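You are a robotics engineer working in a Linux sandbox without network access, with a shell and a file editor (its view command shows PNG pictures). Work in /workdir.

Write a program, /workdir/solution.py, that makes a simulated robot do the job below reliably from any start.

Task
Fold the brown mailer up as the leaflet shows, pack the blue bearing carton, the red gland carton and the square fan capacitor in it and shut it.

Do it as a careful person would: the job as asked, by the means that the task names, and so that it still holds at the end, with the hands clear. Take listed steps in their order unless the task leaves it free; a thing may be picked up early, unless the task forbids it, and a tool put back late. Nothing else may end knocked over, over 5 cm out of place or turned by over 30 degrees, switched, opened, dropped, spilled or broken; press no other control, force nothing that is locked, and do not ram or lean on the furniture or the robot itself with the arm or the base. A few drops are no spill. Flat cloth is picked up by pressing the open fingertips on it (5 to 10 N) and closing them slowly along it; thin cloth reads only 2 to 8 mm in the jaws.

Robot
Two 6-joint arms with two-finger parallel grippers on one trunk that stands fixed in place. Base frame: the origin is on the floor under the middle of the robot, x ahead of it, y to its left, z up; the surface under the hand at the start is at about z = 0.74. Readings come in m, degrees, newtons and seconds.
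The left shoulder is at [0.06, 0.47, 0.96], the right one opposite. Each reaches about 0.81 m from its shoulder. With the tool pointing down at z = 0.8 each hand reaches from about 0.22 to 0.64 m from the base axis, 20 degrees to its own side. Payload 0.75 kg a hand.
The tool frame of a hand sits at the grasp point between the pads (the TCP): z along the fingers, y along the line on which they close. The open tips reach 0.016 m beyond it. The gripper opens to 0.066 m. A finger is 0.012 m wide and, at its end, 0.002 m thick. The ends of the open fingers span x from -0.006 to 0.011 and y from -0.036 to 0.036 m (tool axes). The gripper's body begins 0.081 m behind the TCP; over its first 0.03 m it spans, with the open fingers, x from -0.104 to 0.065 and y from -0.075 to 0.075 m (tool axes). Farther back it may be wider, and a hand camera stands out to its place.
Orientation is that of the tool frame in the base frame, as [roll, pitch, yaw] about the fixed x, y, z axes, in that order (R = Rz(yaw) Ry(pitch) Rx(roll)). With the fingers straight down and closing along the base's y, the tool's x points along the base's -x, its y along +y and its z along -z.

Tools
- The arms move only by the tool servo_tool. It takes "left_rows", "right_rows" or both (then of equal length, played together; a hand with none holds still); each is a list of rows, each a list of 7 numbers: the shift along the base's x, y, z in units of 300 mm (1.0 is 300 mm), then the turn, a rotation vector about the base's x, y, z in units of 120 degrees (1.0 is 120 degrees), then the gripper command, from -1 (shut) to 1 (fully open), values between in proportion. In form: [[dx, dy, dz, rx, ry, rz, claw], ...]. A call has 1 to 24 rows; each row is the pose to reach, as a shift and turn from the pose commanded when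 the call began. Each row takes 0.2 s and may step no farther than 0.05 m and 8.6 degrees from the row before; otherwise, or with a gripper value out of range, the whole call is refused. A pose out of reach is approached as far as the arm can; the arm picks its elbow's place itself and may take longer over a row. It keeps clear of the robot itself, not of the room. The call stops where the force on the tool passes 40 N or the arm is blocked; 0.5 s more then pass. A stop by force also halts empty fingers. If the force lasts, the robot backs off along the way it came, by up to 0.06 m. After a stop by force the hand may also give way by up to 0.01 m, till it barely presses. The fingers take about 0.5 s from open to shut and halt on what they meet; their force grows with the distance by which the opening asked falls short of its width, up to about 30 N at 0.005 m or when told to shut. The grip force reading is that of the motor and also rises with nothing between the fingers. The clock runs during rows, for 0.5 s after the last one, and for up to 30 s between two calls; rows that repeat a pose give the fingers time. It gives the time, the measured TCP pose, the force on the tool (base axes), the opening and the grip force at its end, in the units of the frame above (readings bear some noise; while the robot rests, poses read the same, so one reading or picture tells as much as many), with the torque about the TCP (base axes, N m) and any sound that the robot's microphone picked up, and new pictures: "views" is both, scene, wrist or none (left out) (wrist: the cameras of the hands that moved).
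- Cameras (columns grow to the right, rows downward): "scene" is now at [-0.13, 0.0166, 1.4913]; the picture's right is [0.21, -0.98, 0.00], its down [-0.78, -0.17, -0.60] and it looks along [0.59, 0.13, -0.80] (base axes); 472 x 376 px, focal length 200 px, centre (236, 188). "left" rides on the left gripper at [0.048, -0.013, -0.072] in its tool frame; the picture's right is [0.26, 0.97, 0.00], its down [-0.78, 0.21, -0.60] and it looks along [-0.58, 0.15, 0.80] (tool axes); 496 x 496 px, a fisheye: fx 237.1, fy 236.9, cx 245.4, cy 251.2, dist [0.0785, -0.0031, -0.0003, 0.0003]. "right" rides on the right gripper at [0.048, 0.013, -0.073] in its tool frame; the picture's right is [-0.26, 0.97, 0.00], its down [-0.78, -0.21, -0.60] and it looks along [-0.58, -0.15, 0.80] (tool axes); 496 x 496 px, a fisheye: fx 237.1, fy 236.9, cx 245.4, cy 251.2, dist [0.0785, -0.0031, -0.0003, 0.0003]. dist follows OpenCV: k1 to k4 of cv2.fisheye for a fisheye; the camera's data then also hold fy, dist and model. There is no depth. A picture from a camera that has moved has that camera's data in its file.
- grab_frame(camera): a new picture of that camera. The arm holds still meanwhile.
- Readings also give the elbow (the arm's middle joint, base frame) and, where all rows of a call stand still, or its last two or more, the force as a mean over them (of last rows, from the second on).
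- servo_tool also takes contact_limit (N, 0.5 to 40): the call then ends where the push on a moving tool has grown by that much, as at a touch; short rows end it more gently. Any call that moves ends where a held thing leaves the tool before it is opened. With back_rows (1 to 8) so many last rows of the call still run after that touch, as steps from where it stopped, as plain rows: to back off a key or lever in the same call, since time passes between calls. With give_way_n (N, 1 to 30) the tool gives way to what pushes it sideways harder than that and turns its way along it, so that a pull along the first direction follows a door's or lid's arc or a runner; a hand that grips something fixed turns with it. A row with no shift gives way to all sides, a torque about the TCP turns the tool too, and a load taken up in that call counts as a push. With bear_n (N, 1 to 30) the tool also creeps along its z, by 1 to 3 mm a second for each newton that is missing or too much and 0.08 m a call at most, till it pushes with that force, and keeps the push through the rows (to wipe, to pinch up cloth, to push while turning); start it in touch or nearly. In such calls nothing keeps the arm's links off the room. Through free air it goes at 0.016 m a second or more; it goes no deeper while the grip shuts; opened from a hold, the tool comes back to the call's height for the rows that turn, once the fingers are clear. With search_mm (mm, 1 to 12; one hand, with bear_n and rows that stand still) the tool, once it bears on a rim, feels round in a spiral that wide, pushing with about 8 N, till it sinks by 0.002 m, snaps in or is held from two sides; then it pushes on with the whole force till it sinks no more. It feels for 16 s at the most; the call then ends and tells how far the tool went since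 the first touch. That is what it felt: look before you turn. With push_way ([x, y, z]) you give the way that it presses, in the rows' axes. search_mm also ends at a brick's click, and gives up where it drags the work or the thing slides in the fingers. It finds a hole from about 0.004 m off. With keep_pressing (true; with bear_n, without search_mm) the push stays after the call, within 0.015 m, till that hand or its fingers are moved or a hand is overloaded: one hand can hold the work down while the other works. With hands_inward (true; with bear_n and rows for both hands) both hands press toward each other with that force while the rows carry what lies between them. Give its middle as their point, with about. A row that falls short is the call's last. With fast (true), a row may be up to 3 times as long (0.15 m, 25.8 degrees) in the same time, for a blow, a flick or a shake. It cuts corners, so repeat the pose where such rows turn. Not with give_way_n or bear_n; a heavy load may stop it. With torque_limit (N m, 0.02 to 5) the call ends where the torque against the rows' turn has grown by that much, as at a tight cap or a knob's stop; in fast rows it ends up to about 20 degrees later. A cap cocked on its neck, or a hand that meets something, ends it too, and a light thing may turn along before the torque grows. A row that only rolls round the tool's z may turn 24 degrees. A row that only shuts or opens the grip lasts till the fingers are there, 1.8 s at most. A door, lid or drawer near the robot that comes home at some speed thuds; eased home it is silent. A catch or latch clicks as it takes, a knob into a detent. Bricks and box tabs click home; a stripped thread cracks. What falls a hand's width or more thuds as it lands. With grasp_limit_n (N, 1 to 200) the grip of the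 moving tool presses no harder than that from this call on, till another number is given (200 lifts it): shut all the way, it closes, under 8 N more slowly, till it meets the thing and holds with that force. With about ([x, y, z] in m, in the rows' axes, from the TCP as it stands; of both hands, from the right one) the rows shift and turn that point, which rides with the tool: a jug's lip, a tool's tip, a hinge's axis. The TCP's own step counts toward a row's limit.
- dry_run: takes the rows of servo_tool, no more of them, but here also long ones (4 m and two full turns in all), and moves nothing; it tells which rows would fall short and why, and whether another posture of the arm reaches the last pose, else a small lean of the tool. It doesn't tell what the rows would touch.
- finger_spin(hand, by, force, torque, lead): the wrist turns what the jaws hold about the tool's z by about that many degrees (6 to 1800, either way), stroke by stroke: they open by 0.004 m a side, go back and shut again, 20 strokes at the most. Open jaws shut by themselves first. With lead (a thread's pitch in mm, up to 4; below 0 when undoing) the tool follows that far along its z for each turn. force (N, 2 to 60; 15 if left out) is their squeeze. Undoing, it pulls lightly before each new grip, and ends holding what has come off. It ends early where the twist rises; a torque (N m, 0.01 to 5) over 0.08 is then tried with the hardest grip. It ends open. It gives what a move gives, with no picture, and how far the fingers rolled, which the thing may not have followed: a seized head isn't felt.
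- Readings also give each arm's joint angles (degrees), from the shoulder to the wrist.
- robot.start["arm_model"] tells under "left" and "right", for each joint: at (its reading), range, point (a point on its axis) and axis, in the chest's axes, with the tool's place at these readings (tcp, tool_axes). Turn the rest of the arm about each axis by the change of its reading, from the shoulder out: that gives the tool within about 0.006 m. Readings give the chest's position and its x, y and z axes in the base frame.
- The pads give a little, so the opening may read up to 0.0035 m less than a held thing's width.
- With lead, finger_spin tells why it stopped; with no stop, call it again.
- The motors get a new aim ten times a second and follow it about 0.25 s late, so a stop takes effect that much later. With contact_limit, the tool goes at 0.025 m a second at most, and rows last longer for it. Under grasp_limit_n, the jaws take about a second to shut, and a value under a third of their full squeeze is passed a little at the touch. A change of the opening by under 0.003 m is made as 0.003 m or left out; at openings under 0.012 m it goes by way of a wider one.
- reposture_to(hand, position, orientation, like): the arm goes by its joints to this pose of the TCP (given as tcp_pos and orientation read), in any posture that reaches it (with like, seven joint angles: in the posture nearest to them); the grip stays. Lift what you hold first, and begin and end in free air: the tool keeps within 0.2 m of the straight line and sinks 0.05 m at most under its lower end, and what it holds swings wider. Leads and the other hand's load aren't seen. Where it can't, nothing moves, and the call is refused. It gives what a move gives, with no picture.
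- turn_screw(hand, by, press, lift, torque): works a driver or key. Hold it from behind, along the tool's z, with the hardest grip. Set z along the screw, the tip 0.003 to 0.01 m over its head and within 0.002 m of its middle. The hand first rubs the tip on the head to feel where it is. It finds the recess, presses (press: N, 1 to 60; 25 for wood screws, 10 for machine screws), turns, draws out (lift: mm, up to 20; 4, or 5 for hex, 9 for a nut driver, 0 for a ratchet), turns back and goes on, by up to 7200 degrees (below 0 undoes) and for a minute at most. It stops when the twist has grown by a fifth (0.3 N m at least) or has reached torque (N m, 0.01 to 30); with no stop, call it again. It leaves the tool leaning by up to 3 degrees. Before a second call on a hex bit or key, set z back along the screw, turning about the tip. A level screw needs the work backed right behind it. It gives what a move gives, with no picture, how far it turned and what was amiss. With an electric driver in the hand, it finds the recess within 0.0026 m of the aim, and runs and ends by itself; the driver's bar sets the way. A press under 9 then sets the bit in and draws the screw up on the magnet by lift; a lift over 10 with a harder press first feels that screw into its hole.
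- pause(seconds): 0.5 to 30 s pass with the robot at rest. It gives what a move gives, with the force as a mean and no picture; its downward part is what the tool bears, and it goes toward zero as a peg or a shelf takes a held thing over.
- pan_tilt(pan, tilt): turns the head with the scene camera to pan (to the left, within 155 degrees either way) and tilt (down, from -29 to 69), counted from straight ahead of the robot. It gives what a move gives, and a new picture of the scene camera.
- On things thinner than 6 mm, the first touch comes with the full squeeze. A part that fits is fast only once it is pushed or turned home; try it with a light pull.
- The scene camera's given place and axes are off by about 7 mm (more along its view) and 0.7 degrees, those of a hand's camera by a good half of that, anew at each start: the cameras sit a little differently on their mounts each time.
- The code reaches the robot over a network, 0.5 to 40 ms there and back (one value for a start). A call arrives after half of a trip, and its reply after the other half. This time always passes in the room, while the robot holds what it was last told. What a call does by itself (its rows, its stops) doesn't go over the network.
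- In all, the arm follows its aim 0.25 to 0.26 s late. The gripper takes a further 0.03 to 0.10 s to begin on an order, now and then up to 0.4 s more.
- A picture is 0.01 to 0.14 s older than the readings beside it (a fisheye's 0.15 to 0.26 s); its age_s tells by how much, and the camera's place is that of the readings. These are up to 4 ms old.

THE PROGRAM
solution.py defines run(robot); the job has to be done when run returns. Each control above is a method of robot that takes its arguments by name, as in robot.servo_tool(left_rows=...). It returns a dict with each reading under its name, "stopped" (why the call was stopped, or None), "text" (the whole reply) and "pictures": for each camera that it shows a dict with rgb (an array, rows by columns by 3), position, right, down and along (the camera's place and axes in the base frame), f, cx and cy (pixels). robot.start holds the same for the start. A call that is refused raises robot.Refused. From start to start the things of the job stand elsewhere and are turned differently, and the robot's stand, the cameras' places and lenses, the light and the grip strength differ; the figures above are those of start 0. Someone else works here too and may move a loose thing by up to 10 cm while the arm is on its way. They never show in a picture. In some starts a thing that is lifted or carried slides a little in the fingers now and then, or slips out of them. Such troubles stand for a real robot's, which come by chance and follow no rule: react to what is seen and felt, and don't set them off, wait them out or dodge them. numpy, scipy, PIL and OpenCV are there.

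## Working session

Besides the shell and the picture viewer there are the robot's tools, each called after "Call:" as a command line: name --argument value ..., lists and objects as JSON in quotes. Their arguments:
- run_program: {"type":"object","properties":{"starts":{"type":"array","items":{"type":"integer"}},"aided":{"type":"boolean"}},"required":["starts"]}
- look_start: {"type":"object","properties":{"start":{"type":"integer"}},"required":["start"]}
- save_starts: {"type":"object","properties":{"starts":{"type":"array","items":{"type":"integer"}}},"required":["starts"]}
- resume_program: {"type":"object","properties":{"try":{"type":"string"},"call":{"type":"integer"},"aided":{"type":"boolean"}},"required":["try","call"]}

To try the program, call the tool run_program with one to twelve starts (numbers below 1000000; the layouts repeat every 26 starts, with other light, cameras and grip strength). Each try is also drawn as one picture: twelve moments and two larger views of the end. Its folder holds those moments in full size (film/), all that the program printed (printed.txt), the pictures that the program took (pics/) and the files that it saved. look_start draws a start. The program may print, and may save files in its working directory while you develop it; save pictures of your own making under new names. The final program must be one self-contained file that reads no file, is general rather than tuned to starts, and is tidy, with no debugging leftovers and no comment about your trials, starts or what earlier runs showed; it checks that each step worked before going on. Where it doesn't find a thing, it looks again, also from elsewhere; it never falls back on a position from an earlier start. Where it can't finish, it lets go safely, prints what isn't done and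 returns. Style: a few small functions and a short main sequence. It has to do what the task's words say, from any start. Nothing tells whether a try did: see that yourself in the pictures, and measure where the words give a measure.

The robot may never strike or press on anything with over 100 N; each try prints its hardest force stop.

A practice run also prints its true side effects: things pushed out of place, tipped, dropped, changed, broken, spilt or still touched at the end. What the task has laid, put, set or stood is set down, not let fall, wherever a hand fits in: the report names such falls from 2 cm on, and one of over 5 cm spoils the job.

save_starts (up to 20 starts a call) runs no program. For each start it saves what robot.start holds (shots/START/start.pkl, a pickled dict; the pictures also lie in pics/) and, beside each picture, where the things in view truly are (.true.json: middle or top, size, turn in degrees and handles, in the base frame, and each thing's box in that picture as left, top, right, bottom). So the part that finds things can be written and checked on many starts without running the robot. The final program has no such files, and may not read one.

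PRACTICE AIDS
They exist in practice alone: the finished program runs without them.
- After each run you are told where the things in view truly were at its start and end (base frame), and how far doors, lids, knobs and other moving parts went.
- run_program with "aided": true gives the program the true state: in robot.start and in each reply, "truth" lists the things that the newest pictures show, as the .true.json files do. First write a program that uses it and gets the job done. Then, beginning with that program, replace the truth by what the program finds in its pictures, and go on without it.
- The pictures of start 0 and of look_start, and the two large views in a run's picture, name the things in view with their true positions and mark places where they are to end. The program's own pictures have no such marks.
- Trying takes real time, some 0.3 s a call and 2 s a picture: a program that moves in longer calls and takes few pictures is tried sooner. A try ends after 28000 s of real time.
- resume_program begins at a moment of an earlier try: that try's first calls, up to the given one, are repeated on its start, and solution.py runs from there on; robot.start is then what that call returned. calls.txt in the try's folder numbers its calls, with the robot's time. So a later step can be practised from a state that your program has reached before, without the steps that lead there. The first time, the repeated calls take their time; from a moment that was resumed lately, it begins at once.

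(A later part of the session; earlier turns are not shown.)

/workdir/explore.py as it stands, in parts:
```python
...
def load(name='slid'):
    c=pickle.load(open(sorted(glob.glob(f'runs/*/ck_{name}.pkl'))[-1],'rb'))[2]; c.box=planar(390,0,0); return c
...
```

```bash
cd /workdir && cat job.py && cat solution.py && cat dev.py && cat fake.py && cat explore.py
```

```text
from dev import *
OTHER = {'left': 'right', 'right': 'left'}
UP = np.array([0, 0, 1.])
WALLS = {'front': -1, 'back': 1}

def finger(width=OPEN):
    """The tip of the finger that lies lowest when a hand leans in from its side; with a negative width, the other one."""
    return TIP + [0, width / 2, 0]

def place(c, hand, at, lean=0, heading=90, roll=-90, point=TIP, tilt=0):
    """A hand's pose by the mailer's axes, mirrored for the right hand; at heading 90 it leans in from its own side, at 0 from the front."""
    s = SIDE[hand]
    R = hand_at(np.zeros(3), -heading * s, lean, roll * s)[:3, :3] @ turn([0, -tilt, 0])
    return c.box @ pose(R, np.multiply(at, [1, s, 1]) - R @ (point * [1, s, 1]))

def where(c, hand, point=TIP):
    s = SIDE[hand]
    return apply(inv(c.box) @ c.arms[hand].pose, point * [1, s, 1]) * [1, s, 1]

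def rise(c, hand, height=80):
    X, c.arms[hand].load = c.arms[hand].target, np.zeros(3)
    c.move(**{hand: [X, X, X, pose(p=height * UP) @ X]})

def stand_by(c, hand):
    c.move(**{hand: place(c, hand, [-60, 190, 130], 35)})

def hold_down(c, hand, u, w, lean=20, force=12, **how):
    c.move(**{hand: (place(c, hand, [u, w, 90], lean, **how), 0)})
    c.go(**{hand: place(c, hand, [u, w, 8], lean, **how)})
    c.move(30, 0, **{hand: place(c, hand, [u, w, 2.5], lean, **how)})
    c.arms[hand].load = -force * UP
    c.move(hold=4, **{hand: (None, None)})

def side_arc(u, hinge, radius, angle):
    a = np.radians(angle)
    return np.array([u, hinge + radius * np.cos(a), CARD / 2 + radius * np.sin(a)])

def wall_arc(wall, w, radius, angle, outside=0):
    a = np.radians(angle)
    return np.array([WALLS[wall] * (56.5 + radius * np.cos(a) + outside * np.sin(a)), w, CARD / 2 + radius * np.sin(a) - outside * np.cos(a)])

def report(c, tag, n=''):
    say(tag, n, c.box[:2, 3], yaw_of(c.box), {k: round(float(v)) for k, v in c.angles.items()}, {k: v for k, v in truth(c).items() if k == 'box' or abs(v) > 1})

def pry_up(c, hand, name, u, edge, angle=35, gap=3, tilt=0):
    """Press one finger on the card, shut the other on a flap's edge, and tip the hand over."""
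    arm = c.arms[hand]
    corner = np.array([5. * (tilt > 0), 0, 0])
    at = lambda z, a=0, width=OPEN: place(c, hand, [u, edge + gap - OPEN, z], 1.8 - a, point=finger(-width) + corner, tilt=tilt)
    toe = lambda: where(c, hand, finger(arm.width) + corner)
    c.move(**{hand: (at(70), OPEN)})
    for force in (14, 16, 18, 18):
        c.go(**{hand: (at(12), OPEN)})
        report(c, 'before', c.look([hand]))
        c.go(40, .7, **{hand: at(6)})
        c.move(20, 0, **{hand: at(2.5)})
        arm.load, arm.contact = -force * UP, finger(-OPEN * arm.side) + corner
        c.move(hold=5, **{hand: (None, None)})
        c.squeeze, arm.grip = 4, 0
        c.move(hold=6, **{hand: at(2.5, 0, OPEN - gap)})
        say('shut', arm.width, where(c, hand, finger(-arm.width) + corner), toe())
        for a in (3, 12, angle):
            if arm.width > 55:
                c.move(**{hand: at(2.5, a, arm.width)})
        say('tipped', arm.width, where(c, hand, finger(-arm.width) + corner), toe(), c.reply[hand + '_contact_force'])
        lifted = arm.width > 50
        c.squeeze, arm.grip, arm.load = 200, OPEN if lifted else arm.width, np.zeros(3)
        c.move(hold=5, **{hand: (None, None)})
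        c.move(**{hand: [pose(p=20 * UP) @ arm.target, (at(70), OPEN)]})
        arm.contact = TIP
        if lifted:
            c.angles[name] = .45 * angle
            return
    raise Exception(name)

def each(path):
    return {hand: path(hand) for hand in HANDS}

def ear_grip(c, hand, wall, angle, depth=10, radius=42):
    """The pose that holds an ear near its crease, from the side, when its wall stands at `angle`."""
    s, ear = SIDE[hand], f'{hand} {wall} ear'
    along = hand_at(np.zeros(3), -90 * s, 45 + angle / 45 + 12 * (wall == 'back') * np.sin(np.radians(angle)))[:3, 2]
    bend = np.degrees(np.arctan(panel_frames({wall: angle})[wall][:3, 2] @ along / (s * along[1])))
    c.angles.update({wall: angle, ear: bend})
    E = panel_frames(c.angles)[ear]
    return c.box @ tool(apply(E, [WALLS[wall] * (56.5 + radius), s * (95 + depth), CARD / 2]), along, -s * E[:3, 2])

def pinch_ears(c, wall):
    at = lambda hand, r, a, width, z=0: (place(c, hand, side_arc((98.5 - 6 * (r > 30)) * WALLS[wall], 95, r, a) + z * UP, 45 + 10 * (a < 20), point=finger(width)), width)
    c.move(**each(lambda hand: at(hand, 75, 0, OPEN, 60)))
    c.go(**each(lambda hand: at(hand, 66, 0, OPEN, 8)))
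    report(c, 'pried', c.look(HANDS, [f'{hand} {wall} ear' for hand in HANDS]))
    c.go(40, **each(lambda hand: at(hand, 58, 0, OPEN, 3)))
    c.move(60, **each(lambda hand: [at(hand, 41, 6, OPEN), at(hand, 41, 35, 40), at(hand, 24, 33, 16)]))
    snap(c, 'fork', HANDS)
    c.go(40, **each(lambda hand: (ear_grip(c, hand, wall, 0), 9)))
    c.move(hold=4, **each(lambda hand: (None, 0)))
    snap(c, 'pinch', HANDS)

def fold_wall(c, wall, most=160):
    for hand in HANDS:
        pry_up(c, hand, f'{hand} {wall} ear', 80 * WALLS[wall], 147.3, 33, tilt=30 * (wall == 'back'))
        stand_by(c, hand)
    mark(c, wall + 'pried')
    roll_wall(c, wall, most)

def roll_wall(c, wall, most=160):
    flip = lambda: [c.jump(hand, place(c, hand, [60, 220, 130], 50), True) for hand in HANDS if wall == 'back']
    flip()
    pinch_ears(c, wall)
    arc = lambda a, b: each(lambda hand: [ear_grip(c, hand, wall, t) for t in np.linspace(a, b, int(abs(b - a) / 9) + 2)[1:]])
    for a, b in ((0, 45), (45, 90), (90, 130), (130, 150)):
        c.move(**arc(a, b))
        snap(c, str(b), ('scene', 'left'))
    say(c.push(most=6, **each(lambda hand: ear_grip(c, hand, wall, most))))
    snap(c, 'press', ('scene', 'left'))
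    c.move(**arc(most, 84))
    c.move(hold=3, **each(lambda hand: (None, 24)))
    c.move(**each(lambda hand: c.arms[hand].target @ pose(p=[0, 0, -70])))
    report(c, wall, c.look(HANDS, [wall, *(f'{hand} {wall} ear' for hand in HANDS)]))
    snap(c, 'free', ('scene', 'left'))
    c.move(**each(lambda hand: place(c, hand, [60 * WALLS[wall], 240, 130], 50)))
    flip()

def startup(c, robot):
    pic = c.grab('scene')
    c.box, score = search_flat(pic, stated_camera(pic), [330, 30], 220, np.arange(-50, 51, 3))
    c.rebalance('scene', pic, inv(stated_camera(pic)) @ c.box)
    for h, s in SIDE.items():
        c.jump(h, hand_at([c.box[0, 3] + 40, c.box[1, 3] + s * 160, TABLE + 170], -40 * s, -10))
    c.survey([([50,150,160],-30,-15,0),([-10,150,105],-60,0,0),([100,170,100],-100,0,0),([10,140,80],-100,45,0),([70,150,80],-10,-15,0),([40,130,80],-80,10,-60)])

def slide(c, goal):
    both = lambda box, z: {hand: box @ inv(c.box) @ place(c, hand, [10, 125, z], 10) for hand in HANDS}
    c.move(**{hand: (X, 0) for hand, X in both(c.box, 60).items()})
    c.go(**both(c.box, 8))
    c.move(30, 0, **both(c.box, 2))
    for arm in c.arms.values():
        arm.load = -5 * UP
    c.move(hold=2, **both(c.box, 2))
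    path = [both(blend(c.box, goal, s), 2) for s in (.25, .5, .75, 1)]
    c.move(60, **{hand: [p[hand] for p in path] for hand in HANDS})
    say('slid', [apply(inv(goal) @ c.arms[h].pose, TIP) for h in HANDS], [c.reply[h + '_contact_force'] for h in HANDS])
    for arm in c.arms.values():
        arm.load = np.zeros(3)
    c.move(hold=0, **{hand: [both(goal, z)[hand] for z in (2, 10, 90)] for hand in HANDS})
    c.box = goal
    report(c, 'slide', c.look(HANDS))
import sys; sys.path.insert(0,'/workdir')
from job import *
def run(robot):
    c,at=begin(robot)
    for h in HANDS: c.move(**{h:place(c,h,[-70,200,130],35)})
    fold_wall(c,'front')
    mark(c,'walls')
import pickle, glob, os, numpy as np
from lib import *
np.set_printoptions(suppress=True,precision=1,linewidth=200)
class Rec:
    """wraps the robot: counts calls, keeps a log"""
    def __init__(s,robot,n=0): s._r=robot; s.n=n; s.start=robot.start; s.Refused=robot.Refused; s.log=[]; s.truth=None
    def __getattr__(s,k):
        f=getattr(s._r,k)
        def g(**a):
            r=f(**a); s.n+=1
            if r.get('truth'): s.truth=r['truth']
            return r
        return g
def key(r): return (round(r['t'],1),tuple(r['left_joint angles']),tuple(r['right_joint angles']))
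def mark(c,name):
    rob=c.robot; c.take(rob.pause(seconds=.5)); c.robot=None
    pickle.dump((key(c.reply),rob.n,c),open(f'ck_{name}.pkl','wb')); c.robot=rob
    print('MARK',name,'call',rob.n,'t',c.reply['t'])
def begin(robot):
    if robot.start['t']<0.01: return Cell(Rec(robot)),None
    for f in sorted(glob.glob('/workdir/runs/*/ck_*.pkl'),reverse=True):
        k,n,c=pickle.load(open(f,'rb'))
        if abs(k[0]-robot.start['t'])<.25 and np.allclose(k[1]+k[2],key(robot.start)[1]+key(robot.start)[2],atol=.25):
            c.robot=Rec(robot,n); print('resumed',f); return c,os.path.basename(f)[3:-4]
    raise Exception('no checkpoint',key(robot.start))
SH={'brown mailer ':'','left ':'L','right ':'R',' wall':'',' ear':'E','lid wing':'wing',' flap':'','wall ':''}
def truth(c):
    out={}
    for t in c.robot.truth or []:
        n=t['name']
        if 'now' in t:
            for a,b in SH.items(): n=n.replace(a,b)
            out[n]=t['now']
        elif n=='brown mailer': out['box']=(t['centre'],t['yaw']+90,t['tilt'])
    return out
def tipof(c,h): return apply(inv(c.box)@c.arms[h].pose,TIP)
def snap(c,tag,cams=('scene',)):
    T={}; pics={}
    for cam in cams:
        pic=c.grab(cam); T.update(truth(c)); pics[cam]=(pic,c.camera(cam,pic))
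    c.nsnap=getattr(c,'nsnap',0)+1
    pickle.dump((pics,c.box,{h:(a.pose,a.width) for h,a in c.arms.items()},T,dict(c.angles)),open(f'snap_{c.nsnap:03d}_{tag}.pkl','wb'))
    print(tag,'L',tipof(c,'left'),round(c.arms['left'].width,1),'R',tipof(c,'right'),round(c.arms['right'].width,1),' '.join(f'{k}={v}' for k,v in T.items() if k=='box' or abs(v)>1))
    return T
def say(*a): print(*[round(float(x),1) if isinstance(x,(float,np.floating)) else x for x in a])
LOG=[]
_take=Cell.take
def take(self,reply):
    _take(self,reply)
    if hasattr(self,'pending'): LOG.append({h:(a.inverse(self.pending.get(h,a.command),a.q),a.q,reply[h+'_contact_force'],reply[h+'_moment'],a.aim,reply.get(h+'_mean force')) for h,a in self.arms.items()})
Cell.take=take
_play=Cell.play
def play(self,commands):
    self.pending={h:t[-1][0] for h,t in commands.items()}
    n=len(LOG); r=_play(self,commands); del LOG[n:-1]; del self.pending
    return r
Cell.play=play
"""offline kinematic check of solution.run from a checkpoint"""
import sys,pickle,glob,numpy as np,lib,dev
from lib import *
def boxpts(x,y,z,n=4): return np.stack(np.meshgrid(np.linspace(*x,n),np.linspace(*y,2*n),np.linspace(*z,n)),-1).reshape(-1,3)
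def parts(w,side):
    F=[]
    for s in (1,-1):
        sec=np.array([[16,-2,8,0,2],[-20,-15,16,3.6,19],[-40,-22,24,5.6,25],[-55,-27,30,6,27],[-72,-27,30,6,28]],float)
        for z in np.arange(16,-73,-4):
            x0,x1,y0,y1=[np.interp(-z,-sec[:,0],sec[:,k]) for k in (1,2,3,4)]
            F+=[[x,s*(y+w/2),z] for x in np.linspace(x0,x1,4) for y in (y0,y1)]
    return {'finger':np.array(F),'rail':boxpts((-38,30),(-76,76),(-103,-72),6),'fish':boxpts((30,66),(-13*side-18,-13*side+18),(-92,-70)),
            'd405':np.vstack([boxpts((-113,-60),(-22,22),(-135,-94)),boxpts((-60,-38),(-22,22),(-115,-95))]),'wrist':boxpts((-37,37),(-30,30),(-230,-103),5)}
def panel_gap(P,name):
    q=OUTLINES[name]; near=np.flatnonzero(abs(P[:,2]-1.5)<25)
    if not len(near): return 99
    d=np.array([-cv2.pointPolygonTest(q,(float(P[i,0]),float(P[i,1])),True) for i in near])
    return np.hypot(np.maximum(d,0),np.maximum(abs(P[near,2]-1.5)-1.5,0)).min()
def gaps(box,angles,X,w,side,skip=0):
    out={}; F=panel_frames(angles)
    for k,P in parts(w,side).items():
        P=P[P[:,2]<16-skip]
        for n in PANELS:
            g=panel_gap(apply(inv(box@F[n])@X,P),n)
            if g<8: out[k+'/'+n]=round(g)
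    return out
class FakeRobot:
    n=0; truth=[dict(name='brown mailer',centre=0,yaw=0,tilt=0)]
    def pause(s,**k): return None
def install(c,verbose=False):
    from scipy.spatial import cKDTree
    st={'t':0}
    def commands(self,arm,steps,hold):
        out=[]
        for X,grip in steps:
            q=arm.inverse(X,arm.aim+arm.offsets,8)-arm.offsets
            out.append((X,grip,q,abs(q-arm.aim).max())); arm.aim,arm.grip=q,grip
        return out
    def play(self,cmds):
        import traceback
        fr=[f for f in traceback.extract_stack() if f.filename.endswith(('job.py','solution.py'))][-1]
        warn={}
        def note(k,v,lo=True):
            warn[k]=round(float((min if lo else max)(warn.get(k,v),v)))
        for i in range(len(next(iter(cmds.values())))):
            st['t']+=.2; pts={}
            for h,a in self.arms.items():
                if h in cmds:
                    X,g,q,dq=cmds[h][i]; a.q=q; a.width=(g if self.squeeze>10 or g>0 else 62); e=norm((a.pose-X)[:3,3])+norm(turn_of(a.pose@inv(X)))
                    if e>1: note(h[0]+' IK',e,0)
                    if abs(q[4])<12: note(h[0]+' q6',abs(q[4]))
                    if dq>14: note(h[0]+' dq',dq,0)
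                    m=np.minimum(q-a.limits[:,0],a.limits[:,1]-q)
                    if m.min()<4: note(h[0]+f' lim{m.argmin()}',m.min())
                pts[h]={k:apply(a.pose,P) for k,P in parts(a.width,a.side).items()}
                if h in cmds:
                    for k,P in pts[h].items():
                        if k!='finger' and P[:,2].min()<TABLE+9: note(h[0]+' table '+k,P[:,2].min()-TABLE)
                        d=np.hypot(np.maximum(P[:,0]-170,0),np.maximum(P[:,2]-830,0)).min()
                        if d<15: note(h[0]+' plate '+k,d)
                    if verbose:
                        for k,g in gaps(self.box,self.angles,a.pose,a.width,a.side,25).items(): note(h[0]+' '+k,g)
            d=cKDTree(np.vstack(list(pts['left'].values()))).query(np.vstack(list(pts['right'].values())))[0].min()
            if d<25: note('hands',d)
        if warn: print(f'  {fr.name}:{fr.lineno}',warn)
        return True
    def jump(self,name,X,flip=False):
        a=self.arms[name]; q=a.inverse(X,a.q+a.offsets)
        if flip: q=np.r_[q[:3], q[3] % 360 - 180, -q[4], q[5] % 360 - 180]
        a.aim=a.q=a.inverse(X,q)-a.offsets; print('jump',name,a.q)
    def look(self,cams,free=(),search={}):
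        for k,v in search.items(): self.angles[k]=v[-2] if v[-1]>60 else v[len(v)//2]
        return 200
    Cell.commands,Cell.play,Cell.jump,Cell.look=commands,play,jump,look
    Cell.go=lambda self,speed=150,within=1.5,**p:self.move(speed,**p)
    Cell.take=lambda self,r:None
    Cell.push=lambda self,speed=0,most=0,within=0,**k:(self.move(**k),{})[1]
    dev.snap=lambda *a,**k:{}
    dev.mark=lambda c,n:print('MARK',n,round(st['t']))
    dev.say=lambda *a:None
    c.robot=FakeRobot()
    for a in c.arms.values(): a.q=a.aim
if __name__=='__main__':
    f=sorted(glob.glob(f'runs/*/ck_{sys.argv[1]}.pkl'))[-1]; c=pickle.load(open(f,'rb'))[2]
    install(c,'-v' in sys.argv)
    if '-b' in sys.argv: c.box=planar(*eval(sys.argv[sys.argv.index('-b')+1]))
    dev.begin=lambda r:(c,sys.argv[1])
    import solution; solution.run(c.robot)
"""clearance search for hand orientations"""
import pickle,glob,numpy as np,cv2
from job import *
from fake import parts
from scipy.spatial import cKDTree
from scipy.ndimage import distance_transform_edt
DT={}
for n,q in OUTLINES.items():
    m=np.ones((800,800),np.uint8); cv2.fillPoly(m,[np.round((q+400)[:,::-1]*16).astype(np.int32)],0,shift=4); DT[n]=distance_transform_edt(m)
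def dense(w,side):
    P=parts(w,side); out={}
    from fake import boxpts
    P['rail']=boxpts((-38,30),(-76,76),(-103,-72),12); P['d405']=np.vstack([boxpts((-113,-60),(-22,22),(-135,-94),7),boxpts((-60,-38),(-22,22),(-115,-95))]); P['fish']=boxpts((30,66),(-13*side-18,-13*side+18),(-92,-70),6)
    return P
_c={}
def clear(angles,X,w,side,skip=6,ignore=(),others=None):
    """X in the box frame; min gap and what"""
    k=(round(w),side)
    if k not in _c:
        P=dense(w,side); _c[k]=(np.vstack(list(P.values())),np.concatenate([[n]*len(p) for n,p in P.items()]))
    P,lab=_c[k]; m=P[:,2]<=16-skip; P=apply(X,P[m]); lab=lab[m]; F=panel_frames(angles); best=(99,'')
    nf=lab!='finger'
    d=P[nf,2]; i=d.argmin()
    if d[i]<best[0]: best=(d[i],lab[nf][i]+'/table')
    for n in PANELS:
        sel=nf if n in ignore or (angles.get(n,0)==0 and abs(F[n][2,2]-1)<1e-6) else slice(None)
        Q=apply(inv(F[n]),P[sel]); ij=np.clip(np.round(Q[:,:2]+400).astype(int),0,799)
        d=np.hypot(DT[n][ij[:,0],ij[:,1]],np.maximum(abs(Q[:,2]-1.5)-1.5,0)); i=d.argmin()
        if d[i]<best[0]: best=(d[i],lab[sel][i]+'/'+n)
    if others is not None:
        d=others.query(P)[0]; i=d.argmin()
        if d[i]<best[0]: best=(d[i],lab[i]+'/hand')
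    return round(float(best[0])),str(best[1])
def load(name='slid'):
    c=pickle.load(open(sorted(glob.glob(f'runs/*/ck_{name}.pkl'))[-1],'rb'))[2]; c.box=planar(390,0,0); return c
def joints(c,hand,X,seed=None):
    a=c.arms[hand]
    if seed is None:
        q=a.inverse(place(c,hand,[0,100,100],20),np.array([30.*-a.side*-1*0+a.q[0],30,100,40*np.sign(a.q[3]),50,0]))
        A=a.forward(q)
        for s in (.25,.5,.75): q=a.inverse(blend(A,X,s),q)
        seed=q
    q=a.inverse(X,seed); return q,norm((a.forward(q)-X)[:3,3])+norm(turn_of(a.forward(q)@inv(X)))
def cloud(c,hand,X,w): return cKDTree(apply(inv(c.box)@X,np.vstack(list(dense(w,SIDE[hand]).values()))))
```

Call:
resume_program --try "022_start12" --call 125 --aided true

```text
start 12: the program crashed; ended at 166 s after 0 calls; force stops 0; side effects: none; picture: runs/023_start12/film.png
truly, at the start (base frame, m): brown mailer middle [0.346, -0.017, 0.741], turned -84.0 degrees; blue bearing carton middle [0.673, 0.179, 0.748], turned -92.0 degrees; brown mailer inside top [0.35, -0.017, 0.743], turned -84.0 degrees; red gland carton middle [0.477, 0.211, 0.749], turned 100.0 degrees; square fan capacitor middle [0.595, -0.32, 0.748], turned 16.0 degrees; brown mailer right outer wall middle [0.358, -0.146, 0.741], turned to -0.0 degrees (shut 90.0, open 0.0); brown mailer right front ear middle [0.271, -0.145, 0.741], turned to -0.0 degrees (shut 90.0, open 0.0); brown mailer right wall top middle [0.362, -0.181, 0.741], turned to 0.0 degrees (shut 90.0, open 0.0); brown mailer right inner wall middle [0.365, -0.215, 0.741], turned to 0.0 degrees (shut 90.0, open 0.0); brown mailer right back ear middle [0.443, -0.128, 0.741], turned to 0.0 degrees (shut 90.0, open 0.0); brown mailer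 front wall middle [0.258, -0.026, 0.741], turned to -0.0 degrees (shut 90.0, open 0.0); brown mailer back wall middle [0.433, -0.009, 0.741], turned to -0.0 degrees (shut 90.0, open 0.0); brown mailer left outer wall middle [0.333, 0.112, 0.741], turned to -0.0 degrees (shut 90.0, open 0.0); brown mailer left wall top middle [0.33, 0.147, 0.741], turned to 0.0 degrees (shut 90.0, open 0.0); brown mailer left inner wall middle [0.326, 0.181, 0.741], turned to 0.0 degrees (shut 90.0, open 0.0); brown mailer right lid wing middle [0.53, -0.11, 0.741], turned to 0.0 degrees (shut 90.0, open 0.0)
truly, at the end (base frame, m): brown mailer middle [0.374, -0.006, 0.741], turned -87.0 degrees; blue bearing carton middle [0.673, 0.179, 0.748], turned -92.0 degrees; brown mailer inside top [0.378, -0.006, 0.743], turned -87.0 degrees; red gland carton middle [0.488, 0.18, 0.749], turned 91.0 degrees; square fan capacitor middle [0.595, -0.32, 0.748], turned 16.0 degrees; brown mailer left lid wing middle [0.441, 0.107, 0.859], turned to 0.4 degrees (shut 90.0, open 0.0); brown mailer right lid wing middle [0.451, -0.113, 0.859], turned to 1.3 degrees (shut 90.0, open 0.0); brown mailer left inner wall middle [0.364, 0.193, 0.742], turned to 0.1 degrees (shut 90.0, open 0.0); brown mailer left back ear middle [0.432, 0.117, 0.771], turned to -8.4 degrees (shut 90.0, open 0.0); brown mailer right back ear middle [0.442, -0.123, 0.771], turned to -5.1 degrees (shut 90.0, open 0.0); brown mailer right inner wall middle [0.384, -0.205, 0.742], turned to 0.0 degrees (shut 90.0, open 0.0); brown mailer left wall top middle [0.366, 0.159, 0.742], turned to 0.3 degrees (shut 90.0, open 0.0); brown mailer right wall top middle [0.382, -0.171, 0.742], turned to 0.2 degrees (shut 90.0,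 open 0.0); brown mailer left outer wall middle [0.368, 0.124, 0.742], turned to 0.3 degrees (shut 90.0, open 0.0); brown mailer right outer wall middle [0.38, -0.136, 0.742], turned to 0.0 degrees (shut 90.0, open 0.0); brown mailer left front ear middle [0.282, 0.11, 0.742], turned to 1.1 degrees (shut 90.0, open 0.0)
truly, parts that move: brown mailer right outer wall turns from 90 (shut) to 0 (open) degrees: -0 at the start, -0 to 2.3 on the way, 0 at the end; brown mailer right front ear turns from 90 (shut) to 0 (open) degrees: -0 at the start, -0 to -0 on the way, 0 at the end; brown mailer right wall top turns from 90 (shut) to 0 (open) degrees: 0 at the start, 0 to 0.2 on the way, 0.2 at the end; brown mailer right inner wall turns from 90 (shut) to 0 (open) degrees: 0 at the start, 0 to 0 on the way, 0 at the end; brown mailer right back ear turns from 90 (shut) to 0 (open) degrees: 0 at the start, -35.5 to 40.5 on the way, -5.1 at the end; brown mailer front wall turns from 90 (shut) to 0 (open) degrees: -0 at the start, -0 to -0 on the way, -0 at the end; brown mailer back wall turns from 90 (shut) to 0 (open) degrees: -0 at the start, -0.1 to 151.1 on the way, 82.2 at the end; brown mailer left outer wall turns from 90 (shut) to 0 (open) degrees: -0 at the start, -0 to 1.4 on the way, 0.3 at the end
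Traceback (most recent call last):
  File "solution.py", line 4, in run
    c,at=begin(robot)
         ~~~~~^^^^^^^
  File "/workdir/dev.py", line 25, in begin
    raise Exception('no checkpoint',key(robot.start))
Exception: ('no checkpoint', (165.7, (14.3, 21.4, 0.0, 113.3, 67.7, 55.3, -26.3), (12.4, 24.3, 0.0, 106.7, 61.4, 58.8, -27.0)))
```

```bash
cd /workdir && ls runs/022_start12 | head -40; tail -8 runs/022_start12/calls.txt | cut -c1-200; grep MARK runs/022_start12/printed.txt; python3 -c "
import pickle,glob
from lib import *
for f in sorted(glob.glob('runs/*/ck_*.pkl')):
    k,n,c=pickle.load(open(f,'rb')); print(f,k,n)
"
```

```text
calls.txt
ck_back.pkl
ck_backpried.pkl
film
film.png
pics
printed.txt
snap_001_fork.pkl
snap_002_pinch.pkl
snap_003_45.pkl
snap_004_90.pkl
snap_005_130.pkl
snap_006_150.pkl
snap_007_press.pkl
snap_008_free.pkl
solution.py
118 151.2 s grab_frame
119 151.2 s grab_frame
120 151.8 s grab_frame
121 151.9 s grab_frame
122 156.1 s servo_tool
123 160.4 s reposture_to
124 164.6 s reposture_to
125 165.7 s pause
MARK backpried call 73 t 96.7
MARK back call 125 t 165.7
runs/006_start12/ck_cal.pkl (20.4, (38.4, 24.4, 0.0, 110.1, 41.1, 30.1, -14.8), (36.4, 22.4, 0.0, 113.5, 43.3, 29.8, -18.6)) 21
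runs/007_start12/ck_cal.pkl (20.5, (44.8, 28.3, 0.0, 94.3, 7.6, 49.4, 20.1), (42.9, 26.1, 0.0, 98.2, 8.4, 48.3, 17.5)) 21
runs/007_start12/ck_pre.pkl (32.1, (15.7, 28.5, 0.0, 137.5, 103.4, 56.5, -70.9), (53.5, 43.6, 0.0, 81.1, 8.8, 49.0, -44.9)) 28
runs/009_start12/ck_l1.pkl (60.7, (17.6, 24.5, 0.0, 138.0, 102.9, 55.5, -66.9), (53.4, 44.7, 0.0, 81.2, 9.2, 46.1, -45.3)) 44
runs/009_start12/ck_l2.pkl (177.5, (19.6, 32.2, 0.0, 134.6, 105.7, 48.8, -159.4), (53.6, 44.8, 0.0, 81.0, 8.8, 46.2, -45.1)) 101
runs/010_start12/ck_l1.pkl (50.9, (20.5, 23.9, 0.0, 136.4, 104.3, 54.4, -65.4), (53.3, 44.7, 0.0, 81.2, 9.2, 46.2, -45.3)) 42
runs/010_start12/ck_l2.pkl (87.4, (22.2, 24.6, 0.0, 135.6, 105.7, 53.6, -64.9), (53.4, 44.7, 0.0, 81.2, 9.2, 46.1, -45.3)) 58
runs/011_start12/ck_l3.pkl (101.3, (22.2, 24.9, 0.0, 135.3, 105.5, 53.6, -64.7), (53.4, 44.7, 0.0, 81.2, 9.2, 46.0, -45.3)) 67
runs/012_start12/ck_cal.pkl (20.6, (44.7, 28.3, 0.0, 94.4, 7.9, 49.3, 19.8), (42.8, 26.0, 0.0, 98.4, 8.8, 48.0, 17.0)) 22
runs/013_start12/ck_ears.pkl (98.5, (35.1, 14.0, 0.0, 114.3, 47.9, 38.8, 9.3), (41.7, 43.6, 0.0, 70.0, 19.0, 56.4, 29.8)) 79
runs/013_start12/ck_front.pkl (138.4, (38.6, 13.8, 0.0, 137.0, 115.8, 44.0, -55.5), (45.7, 44.3, 0.0, 84.8, 24.9, 39.4, 24.7)) 117
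runs/018_start12/ck_front.pkl (97.9, (25.6, 15.3, 0.0, 113.4, 47.8, 49.5, -5.9), (32.9, 11.3, 0.0, 119.0, 49.2, 37.7, 2.0)) 87
runs/018_start12/ck_slid.pkl (43.6, (29.8, 14.9, 0.0, 113.6, 48.2, 44.4, 0.5), (27.3, 12.9, 0.0, 116.0, 47.4, 44.3, -3.9)) 38
runs/020_start12/ck_front.pkl (106.1, (30.2, 15.4, 0.0, 113.0, 47.1, 44.5, 2.5), (25.9, 13.6, 0.0, 115.0, 46.7, 45.9, -5.0)) 91
runs/021_start12/ck_front.pkl (128.2, (30.5, 15.7, 0.0, 112.0, 47.8, 45.1, 0.8), (26.1, 13.3, 0.0, 115.4, 47.3, 44.8, -4.6)) 99
runs/022_start12/ck_back.pkl (165.7, (14.0, 21.2, 0.0, 113.6, 67.7, 55.6, -26.5), (12.3, 24.6, 0.0, 105.9, 61.1, 59.1, -26.7)) 125
runs/022_start12/ck_backpried.pkl (96.7, (29.9, 14.0, 0.0, 114.1, 47.6, 44.8, 0.4), (26.5, 12.9, 0.0, 116.2, 47.1, 45.1, -4.9)) 73
```

```bash
cd /workdir && sed -i 's/atol=.25):/atol=1.6):/; s/c.robot=Rec(robot,n); print/c.robot=Rec(robot,n); c.take(robot.start); print/' dev.py && grep -n atol -A1 dev.py
```

```text
23:        if abs(k[0]-robot.start['t'])<.25 and np.allclose(k[1]+k[2],key(robot.start)[1]+key(robot.start)[2],atol=1.6):
24-            c.robot=Rec(robot,n); c.take(robot.start); print('resumed',f); return c,os.path.basename(f)[3:-4]
```

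Call:
resume_program --try "022_start12" --call 125 --aided true

```text
start 12: the program ran to its end; ended at 264 s after 76 calls; force stops 0; side effects: none; picture: runs/024_start12/film.png
truly, at the start (base frame, m): brown mailer middle [0.346, -0.017, 0.741], turned -84.0 degrees; blue bearing carton middle [0.673, 0.179, 0.748], turned -92.0 degrees; brown mailer inside top [0.35, -0.017, 0.743], turned -84.0 degrees; red gland carton middle [0.477, 0.211, 0.749], turned 100.0 degrees; square fan capacitor middle [0.595, -0.32, 0.748], turned 16.0 degrees; brown mailer right outer wall middle [0.358, -0.146, 0.741], turned to -0.0 degrees (shut 90.0, open 0.0); brown mailer right front ear middle [0.271, -0.145, 0.741], turned to -0.0 degrees (shut 90.0, open 0.0); brown mailer right wall top middle [0.362, -0.181, 0.741], turned to 0.0 degrees (shut 90.0, open 0.0); brown mailer right inner wall middle [0.365, -0.215, 0.741], turned to 0.0 degrees (shut 90.0, open 0.0); brown mailer right back ear middle [0.443, -0.128, 0.741], turned to 0.0 degrees (shut 90.0, open 0.0); brown mailer front wall middle [0.258, -0.026, 0.741], turned to -0.0 degrees (shut 90.0, open 0.0); brown mailer back wall middle [0.433, -0.009, 0.741], turned to -0.0 degrees (shut 90.0, open 0.0); brown mailer left outer wall middle [0.333, 0.112, 0.741], turned to -0.0 degrees (shut 90.0, open 0.0); brown mailer left wall top middle [0.33, 0.147, 0.741], turned to 0.0 degrees (shut 90.0, open 0.0); brown mailer left inner wall middle [0.326, 0.181, 0.741], turned to 0.0 degrees (shut 90.0, open 0.0); brown mailer right lid wing middle [0.53, -0.11, 0.741], turned to 0.0 degrees (shut 90.0, open 0.0)
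truly, at the end (base frame, m): brown mailer middle [0.381, 0.012, 0.741], turned -90.0 degrees; blue bearing carton middle [0.673, 0.179, 0.748], turned -92.0 degrees; brown mailer inside top [0.385, 0.012, 0.743], turned -90.0 degrees; red gland carton middle [0.488, 0.18, 0.749], turned 91.0 degrees; square fan capacitor middle [0.595, -0.32, 0.748], turned 16.0 degrees; brown mailer left inner wall middle [0.38, 0.211, 0.743], turned to 0.1 degrees (shut 90.0, open 0.0); brown mailer right inner wall middle [0.383, -0.188, 0.742], turned to 0.2 degrees (shut 90.0, open 0.0); brown mailer left front ear middle [0.314, 0.131, 0.77], turned to -10.0 degrees (shut 90.0, open 0.0); brown mailer left wall top middle [0.38, 0.176, 0.742], turned to 0.3 degrees (shut 90.0, open 0.0); brown mailer right front ear middle [0.319, -0.109, 0.771], turned to -3.6 degrees (shut 90.0, open 0.0); brown mailer right wall top middle [0.383, -0.153, 0.742], turned to 0.4 degrees (shut 90.0, open 0.0); brown mailer left lid wing middle [0.462, 0.123, 0.857], turned to 0.4 degrees (shut 90.0, open 0.0); brown mailer left outer wall middle [0.38, 0.142, 0.742], turned to 0.5 degrees (shut 90.0, open 0.0); brown mailer right lid wing middle [0.464, -0.098, 0.857], turned to 1.3 degrees (shut 90.0, open 0.0); brown mailer right outer wall middle [0.382, -0.118, 0.742], turned to 0.2 degrees (shut 90.0, open 0.0); brown mailer left back ear middle [0.447, 0.132, 0.77], turned to -8.7 degrees (shut 90.0, open 0.0)
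truly, parts that move: brown mailer right outer wall turns from 90 (shut) to 0 (open) degrees: -0 at the start, -0 to 3.8 on the way, 0.2 at the end; brown mailer right front ear turns from 90 (shut) to 0 (open) degrees: -0 at the start, -42.4 to 46.1 on the way, -3.6 at the end; brown mailer right wall top turns from 90 (shut) to 0 (open) degrees: 0 at the start, 0 to 0.4 on the way, 0.4 at the end; brown mailer right inner wall turns from 90 (shut) to 0 (open) degrees: 0 at the start, 0 to 0.2 on the way, 0.2 at the end; brown mailer right back ear turns from 90 (shut) to 0 (open) degrees: 0 at the start, -5.2 to 0 on the way, -5.2 at the end; brown mailer front wall turns from 90 (shut) to 0 (open) degrees: -0 at the start, -0.1 to 151.9 on the way, 79.3 at the end; brown mailer back wall turns from 90 (shut) to 0 (open) degrees: -0 at the start, -0 to 82 on the way, 77.3 at the end; brown mailer left outer wall turns from 90 (shut) to 0 (open) degrees: -0 at the start, -0.2 to 2.4 on the way, 0.5 at the end
rontE': 1.1, 'LbackE': -8.4, 'Rwing': 1.3}
shut 61.9 [-79.2  84.9   3.1] [-78.7 146.8   1.3]
tipped 56.3 [-79.1  87.    4.5] [-79.3 135.2  33.5] [-6.2, 19.7, 22.0]
before 105 [382.1 -11.1] 2.8 {'left back ear': -6, 'right back ear': -3, 'back': 83, 'left front ear': 15} {'box': ([0.376, -0.009, 0.741], 3.0, 0), 'RbackE': -5.2, 'LfrontE': 14.6}
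shut 61.6 [-79.9  85.5   2.4] [-79.4 147.1   1.1]
tipped 53.6 [-79.7  89.6   2.9] [-80.3 135.3  30.9] [-2.1, -11.5, 18.0]
MARK frontpried call 160 t 219.3
pried 373 [385.1  -3.6] 2.0 {'left back ear': -6, 'right back ear': -3, 'back': 83, 'left front ear': 14, 'right front ear': 14} {'box': ([0.378, -0.001, 0.741], 2.0, 0), 'LfrontE': 14.6, 'RfrontE': 13.9, 'RbackE': -5.2, 'LbackE': -8.6}
fork L [-99.3 110.5  19.4] 16.1 R [ -97.4 -110.    20.2] 15.7 box=([0.38, 0.01, 0.748], 0.0, 4) LfrontE=32.7 RfrontE=20.8 Router=1.6 RbackE=-5.2 LbackE=-8.6 back=78.8
   !! 230.8 ['stopped in row 1 (right hand): the held thing left the tool; the commanded pose is now the measured one']
pinch L [-97.9 104.9   7. ] 8.0 R [-94.4 -96.8  17.3] 1.8 box=([0.384, 0.012, 0.745], 0.0, 2) RfrontE=44.8 LfrontE=56.5 Router=2.3 RbackE=-5.2 LbackE=-8.6
45 L [-76.5 103.4  40.5] 8.0 R [ -83.7 -100.7   41.4] 4.6 box=([0.393, 0.002, 0.753], -4.0, 7) RfrontE=46.1 LfrontE=36.6 Router=3.8 front=16.1 RbackE=-5.1 LbackE=-8.6
90 L [-49.5 106.3  48.4] 2.4 R [ -53.4 -105.4   47.1] 1.8 box=([0.385, 0.009, 0.746], 1.0, 2) RfrontE=1.9 LfrontE=-1.5 Louter=2.3 front=86.9 RbackE=-5.2 LbackE=-8.6
130 L [-28.7 103.   42.5] 4.6 R [ -32.1 -103.9   40.1] 2.1 box=([0.385, 0.012, 0.744], 6.0, 1) RfrontE=-34.3 LfrontE=-32.6 LbackE=-8.6 front=125.4 RbackE=-5.2
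150 L [-17.3 103.2  33.4] 4.9 R [ -19.8 -101.6   34.2] 2.1 box=([0.385, 0.011, 0.745], 6.0, 2) RfrontE=-41.6 LfrontE=-42.8 Router=2.0 LbackE=-8.6 RbackE=-5.2 front=146.2
{'left': array([-3.5,  1.1, -2.2]), 'right': array([ -1.4,   0.3, -10. ])}
press L [-15.8 101.5  24. ] 5.3 R [ -17.8 -103.1   31.9] 2.4 box=([0.384, 0.009, 0.742], 6.0, 0) RfrontE=-40.9 LfrontE=-47.8 LbackE=-8.7 RbackE=-5.2 front=151.7
front 293 [387.6   4.1] 0.2 {'left back ear': -6, 'right back ear': -3, 'back': 83, 'left front ear': -9, 'right front ear': -2, 'front': 81} {'box': ([0.381, 0.012, 0.741], 0.0, 0), 'LfrontE': -10.0, 'RfrontE': -3.6, 'Rwing': 1.3, 'LbackE': -8.7}
free L [-62.8 142.7 100.5] 24.1 R [ -56.7 -160.   101.1] 23.8 box=([0.381, 0.012, 0.741], 0.0, 0) LfrontE=-10.0 RfrontE=-3.6 Rwing=1.3 LbackE=-8.7
MARK walls call 201 t 263.8
```

```bash
cd /workdir && cat show.py; cat runs/024_start12/printed.txt | head -20; python3 show.py 024 "" 5 380 "" 2>&1 | tail -3
```

```text
import sys,glob,pickle,numpy as np,cv2
from PIL import Image
from lib import *
def wire(im,pic,cam,box,ang,k):
    F=panel_frames(ang)
    for n,q in OUTLINES.items():
        for a,b in zip(q,np.roll(q,-1,0)):
            Q=np.c_[np.linspace(a,b,8),np.full(8,1.5)]
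            cv2.polylines(im,[(((project(pic,apply(inv(cam)@box@F[n],Q))+.5)*k-.5)*16).astype(np.int32)],False,(255,0,255),1,cv2.LINE_AA,4)
def show(run,sel=None,cols=4,size=400,cams=None,out='v/a.png'):
    ims=[]
    for f in sorted(glob.glob(f'runs/{run}*/snap_*.pkl')):
        n=int(f.split('snap_')[1][:3])
        if sel and n not in sel: continue
        pics,box,arms,T,ang=pickle.load(open(f,'rb'))
        for cam,(pic,C) in pics.items():
            if cams and cam not in cams: continue
            im=np.clip(pic['rgb'],0,255).astype(np.uint8)
            if cam=='scene':
                x,y=project(pic,apply(inv(C)@box,[30,0,40])).astype(int); r=int(pic['f']*.3)
                im=cv2.copyMakeBorder(im,200,200,200,200,0)[y-r+200:y+r+200,x-r+200:x+r+200]
            else: im=im[::-1,::-1]
            im=cv2.resize(np.ascontiguousarray(im),(size,size),interpolation=cv2.INTER_CUBIC if im.shape[0]<size else cv2.INTER_AREA)
            cv2.putText(im,f.split('snap_')[1][:-4]+' '+cam[0],(2,12),0,.45,(255,255,0)); ims.append(im)
    ims+=[np.zeros_like(ims[0])]*(-len(ims)%cols)
    Image.fromarray(np.vstack([np.hstack(ims[i:i+cols]) for i in range(0,len(ims),cols)])).save(out)
if __name__=='__main__':
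    a=sys.argv+[None]*5
    show(a[1],eval(a[2]) if a[2] else None,int(a[3] or 4),int(a[4] or 400),a[5])
resumed /workdir/runs/022_start12/ck_back.pkl
before 109 [380.4  -6.8] 2.2 {'left back ear': -6, 'right back ear': -3, 'back': 83} {'box': ([0.375, -0.006, 0.742], 3.0, 0), 'LfrontE': 1.1, 'LbackE': -8.4, 'Rwing': 1.3}
shut 61.9 [-79.2  84.9   3.1] [-78.7 146.8   1.3]
tipped 56.3 [-79.1  87.    4.5] [-79.3 135.2  33.5] [-6.2, 19.7, 22.0]
before 105 [382.1 -11.1] 2.8 {'left back ear': -6, 'right back ear': -3, 'back': 83, 'left front ear': 15} {'box': ([0.376, -0.009, 0.741], 3.0, 0), 'RbackE': -5.2, 'LfrontE': 14.6}
shut 61.6 [-79.9  85.5   2.4] [-79.4 147.1   1.1]
tipped 53.6 [-79.7  89.6   2.9] [-80.3 135.3  30.9] [-2.1, -11.5, 18.0]
MARK frontpried call 160 t 219.3
pried 373 [385.1  -3.6] 2.0 {'left back ear': -6, 'right back ear': -3, 'back': 83, 'left front ear': 14, 'right front ear': 14} {'box': ([0.378, -0.001, 0.741], 2.0, 0), 'LfrontE': 14.6, 'RfrontE': 13.9, 'RbackE': -5.2, 'LbackE': -8.6}
fork L [-99.3 110.5  19.4] 16.1 R [ -97.4 -110.    20.2] 15.7 box=([0.38, 0.01, 0.748], 0.0, 4) LfrontE=32.7 RfrontE=20.8 Router=1.6 RbackE=-5.2 LbackE=-8.6 back=78.8
   !! 230.8 ['stopped in row 1 (right hand): the held thing left the tool; the commanded pose is now the measured one']
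pinch L [-97.9 104.9   7. ] 8.0 R [-94.4 -96.8  17.3] 1.8 box=([0.384, 0.012, 0.745], 0.0, 2) RfrontE=44.8 LfrontE=56.5 Router=2.3 RbackE=-5.2 LbackE=-8.6
45 L [-76.5 103.4  40.5] 8.0 R [ -83.7 -100.7   41.4] 4.6 box=([0.393, 0.002, 0.753], -4.0, 7) RfrontE=46.1 LfrontE=36.6 Router=3.8 front=16.1 RbackE=-5.1 LbackE=-8.6
90 L [-49.5 106.3  48.4] 2.4 R [ -53.4 -105.4   47.1] 1.8 box=([0.385, 0.009, 0.746], 1.0, 2) RfrontE=1.9 LfrontE=-1.5 Louter=2.3 front=86.9 RbackE=-5.2 LbackE=-8.6
130 L [-28.7 103.   42.5] 4.6 R [ -32.1 -103.9   40.1] 2.1 box=([0.385, 0.012, 0.744], 6.0, 1) RfrontE=-34.3 LfrontE=-32.6 LbackE=-8.6 front=125.4 RbackE=-5.2
150 L [-17.3 103.2  33.4] 4.9 R [ -19.8 -101.6   34.2] 2.1 box=([0.385, 0.011, 0.745], 6.0, 2) RfrontE=-41.6 LfrontE=-42.8 Router=2.0 LbackE=-8.6 RbackE=-5.2 front=146.2
{'left': array([-3.5,  1.1, -2.2]), 'right': array([ -1.4,   0.3, -10. ])}
press L [-15.8 101.5  24. ] 5.3 R [ -17.8 -103.1   31.9] 2.4 box=([0.384, 0.009, 0.742], 6.0, 0) RfrontE=-40.9 LfrontE=-47.8 LbackE=-8.7 RbackE=-5.2 front=151.7
front 293 [387.6   4.1] 0.2 {'left back ear': -6, 'right back ear': -3, 'back': 83, 'left front ear': -9, 'right front ear': -2, 'front': 81} {'box': ([0.381, 0.012, 0.741], 0.0, 0), 'LfrontE': -10.0, 'RfrontE': -3.6, 'Rwing': 1.3, 'LbackE': -8.7}
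free L [-62.8 142.7 100.5] 24.1 R [ -56.7 -160.   101.1] 23.8 box=([0.381, 0.012, 0.741], 0.0, 0) LfrontE=-10.0 RfrontE=-3.6 Rwing=1.3 LbackE=-8.7
```

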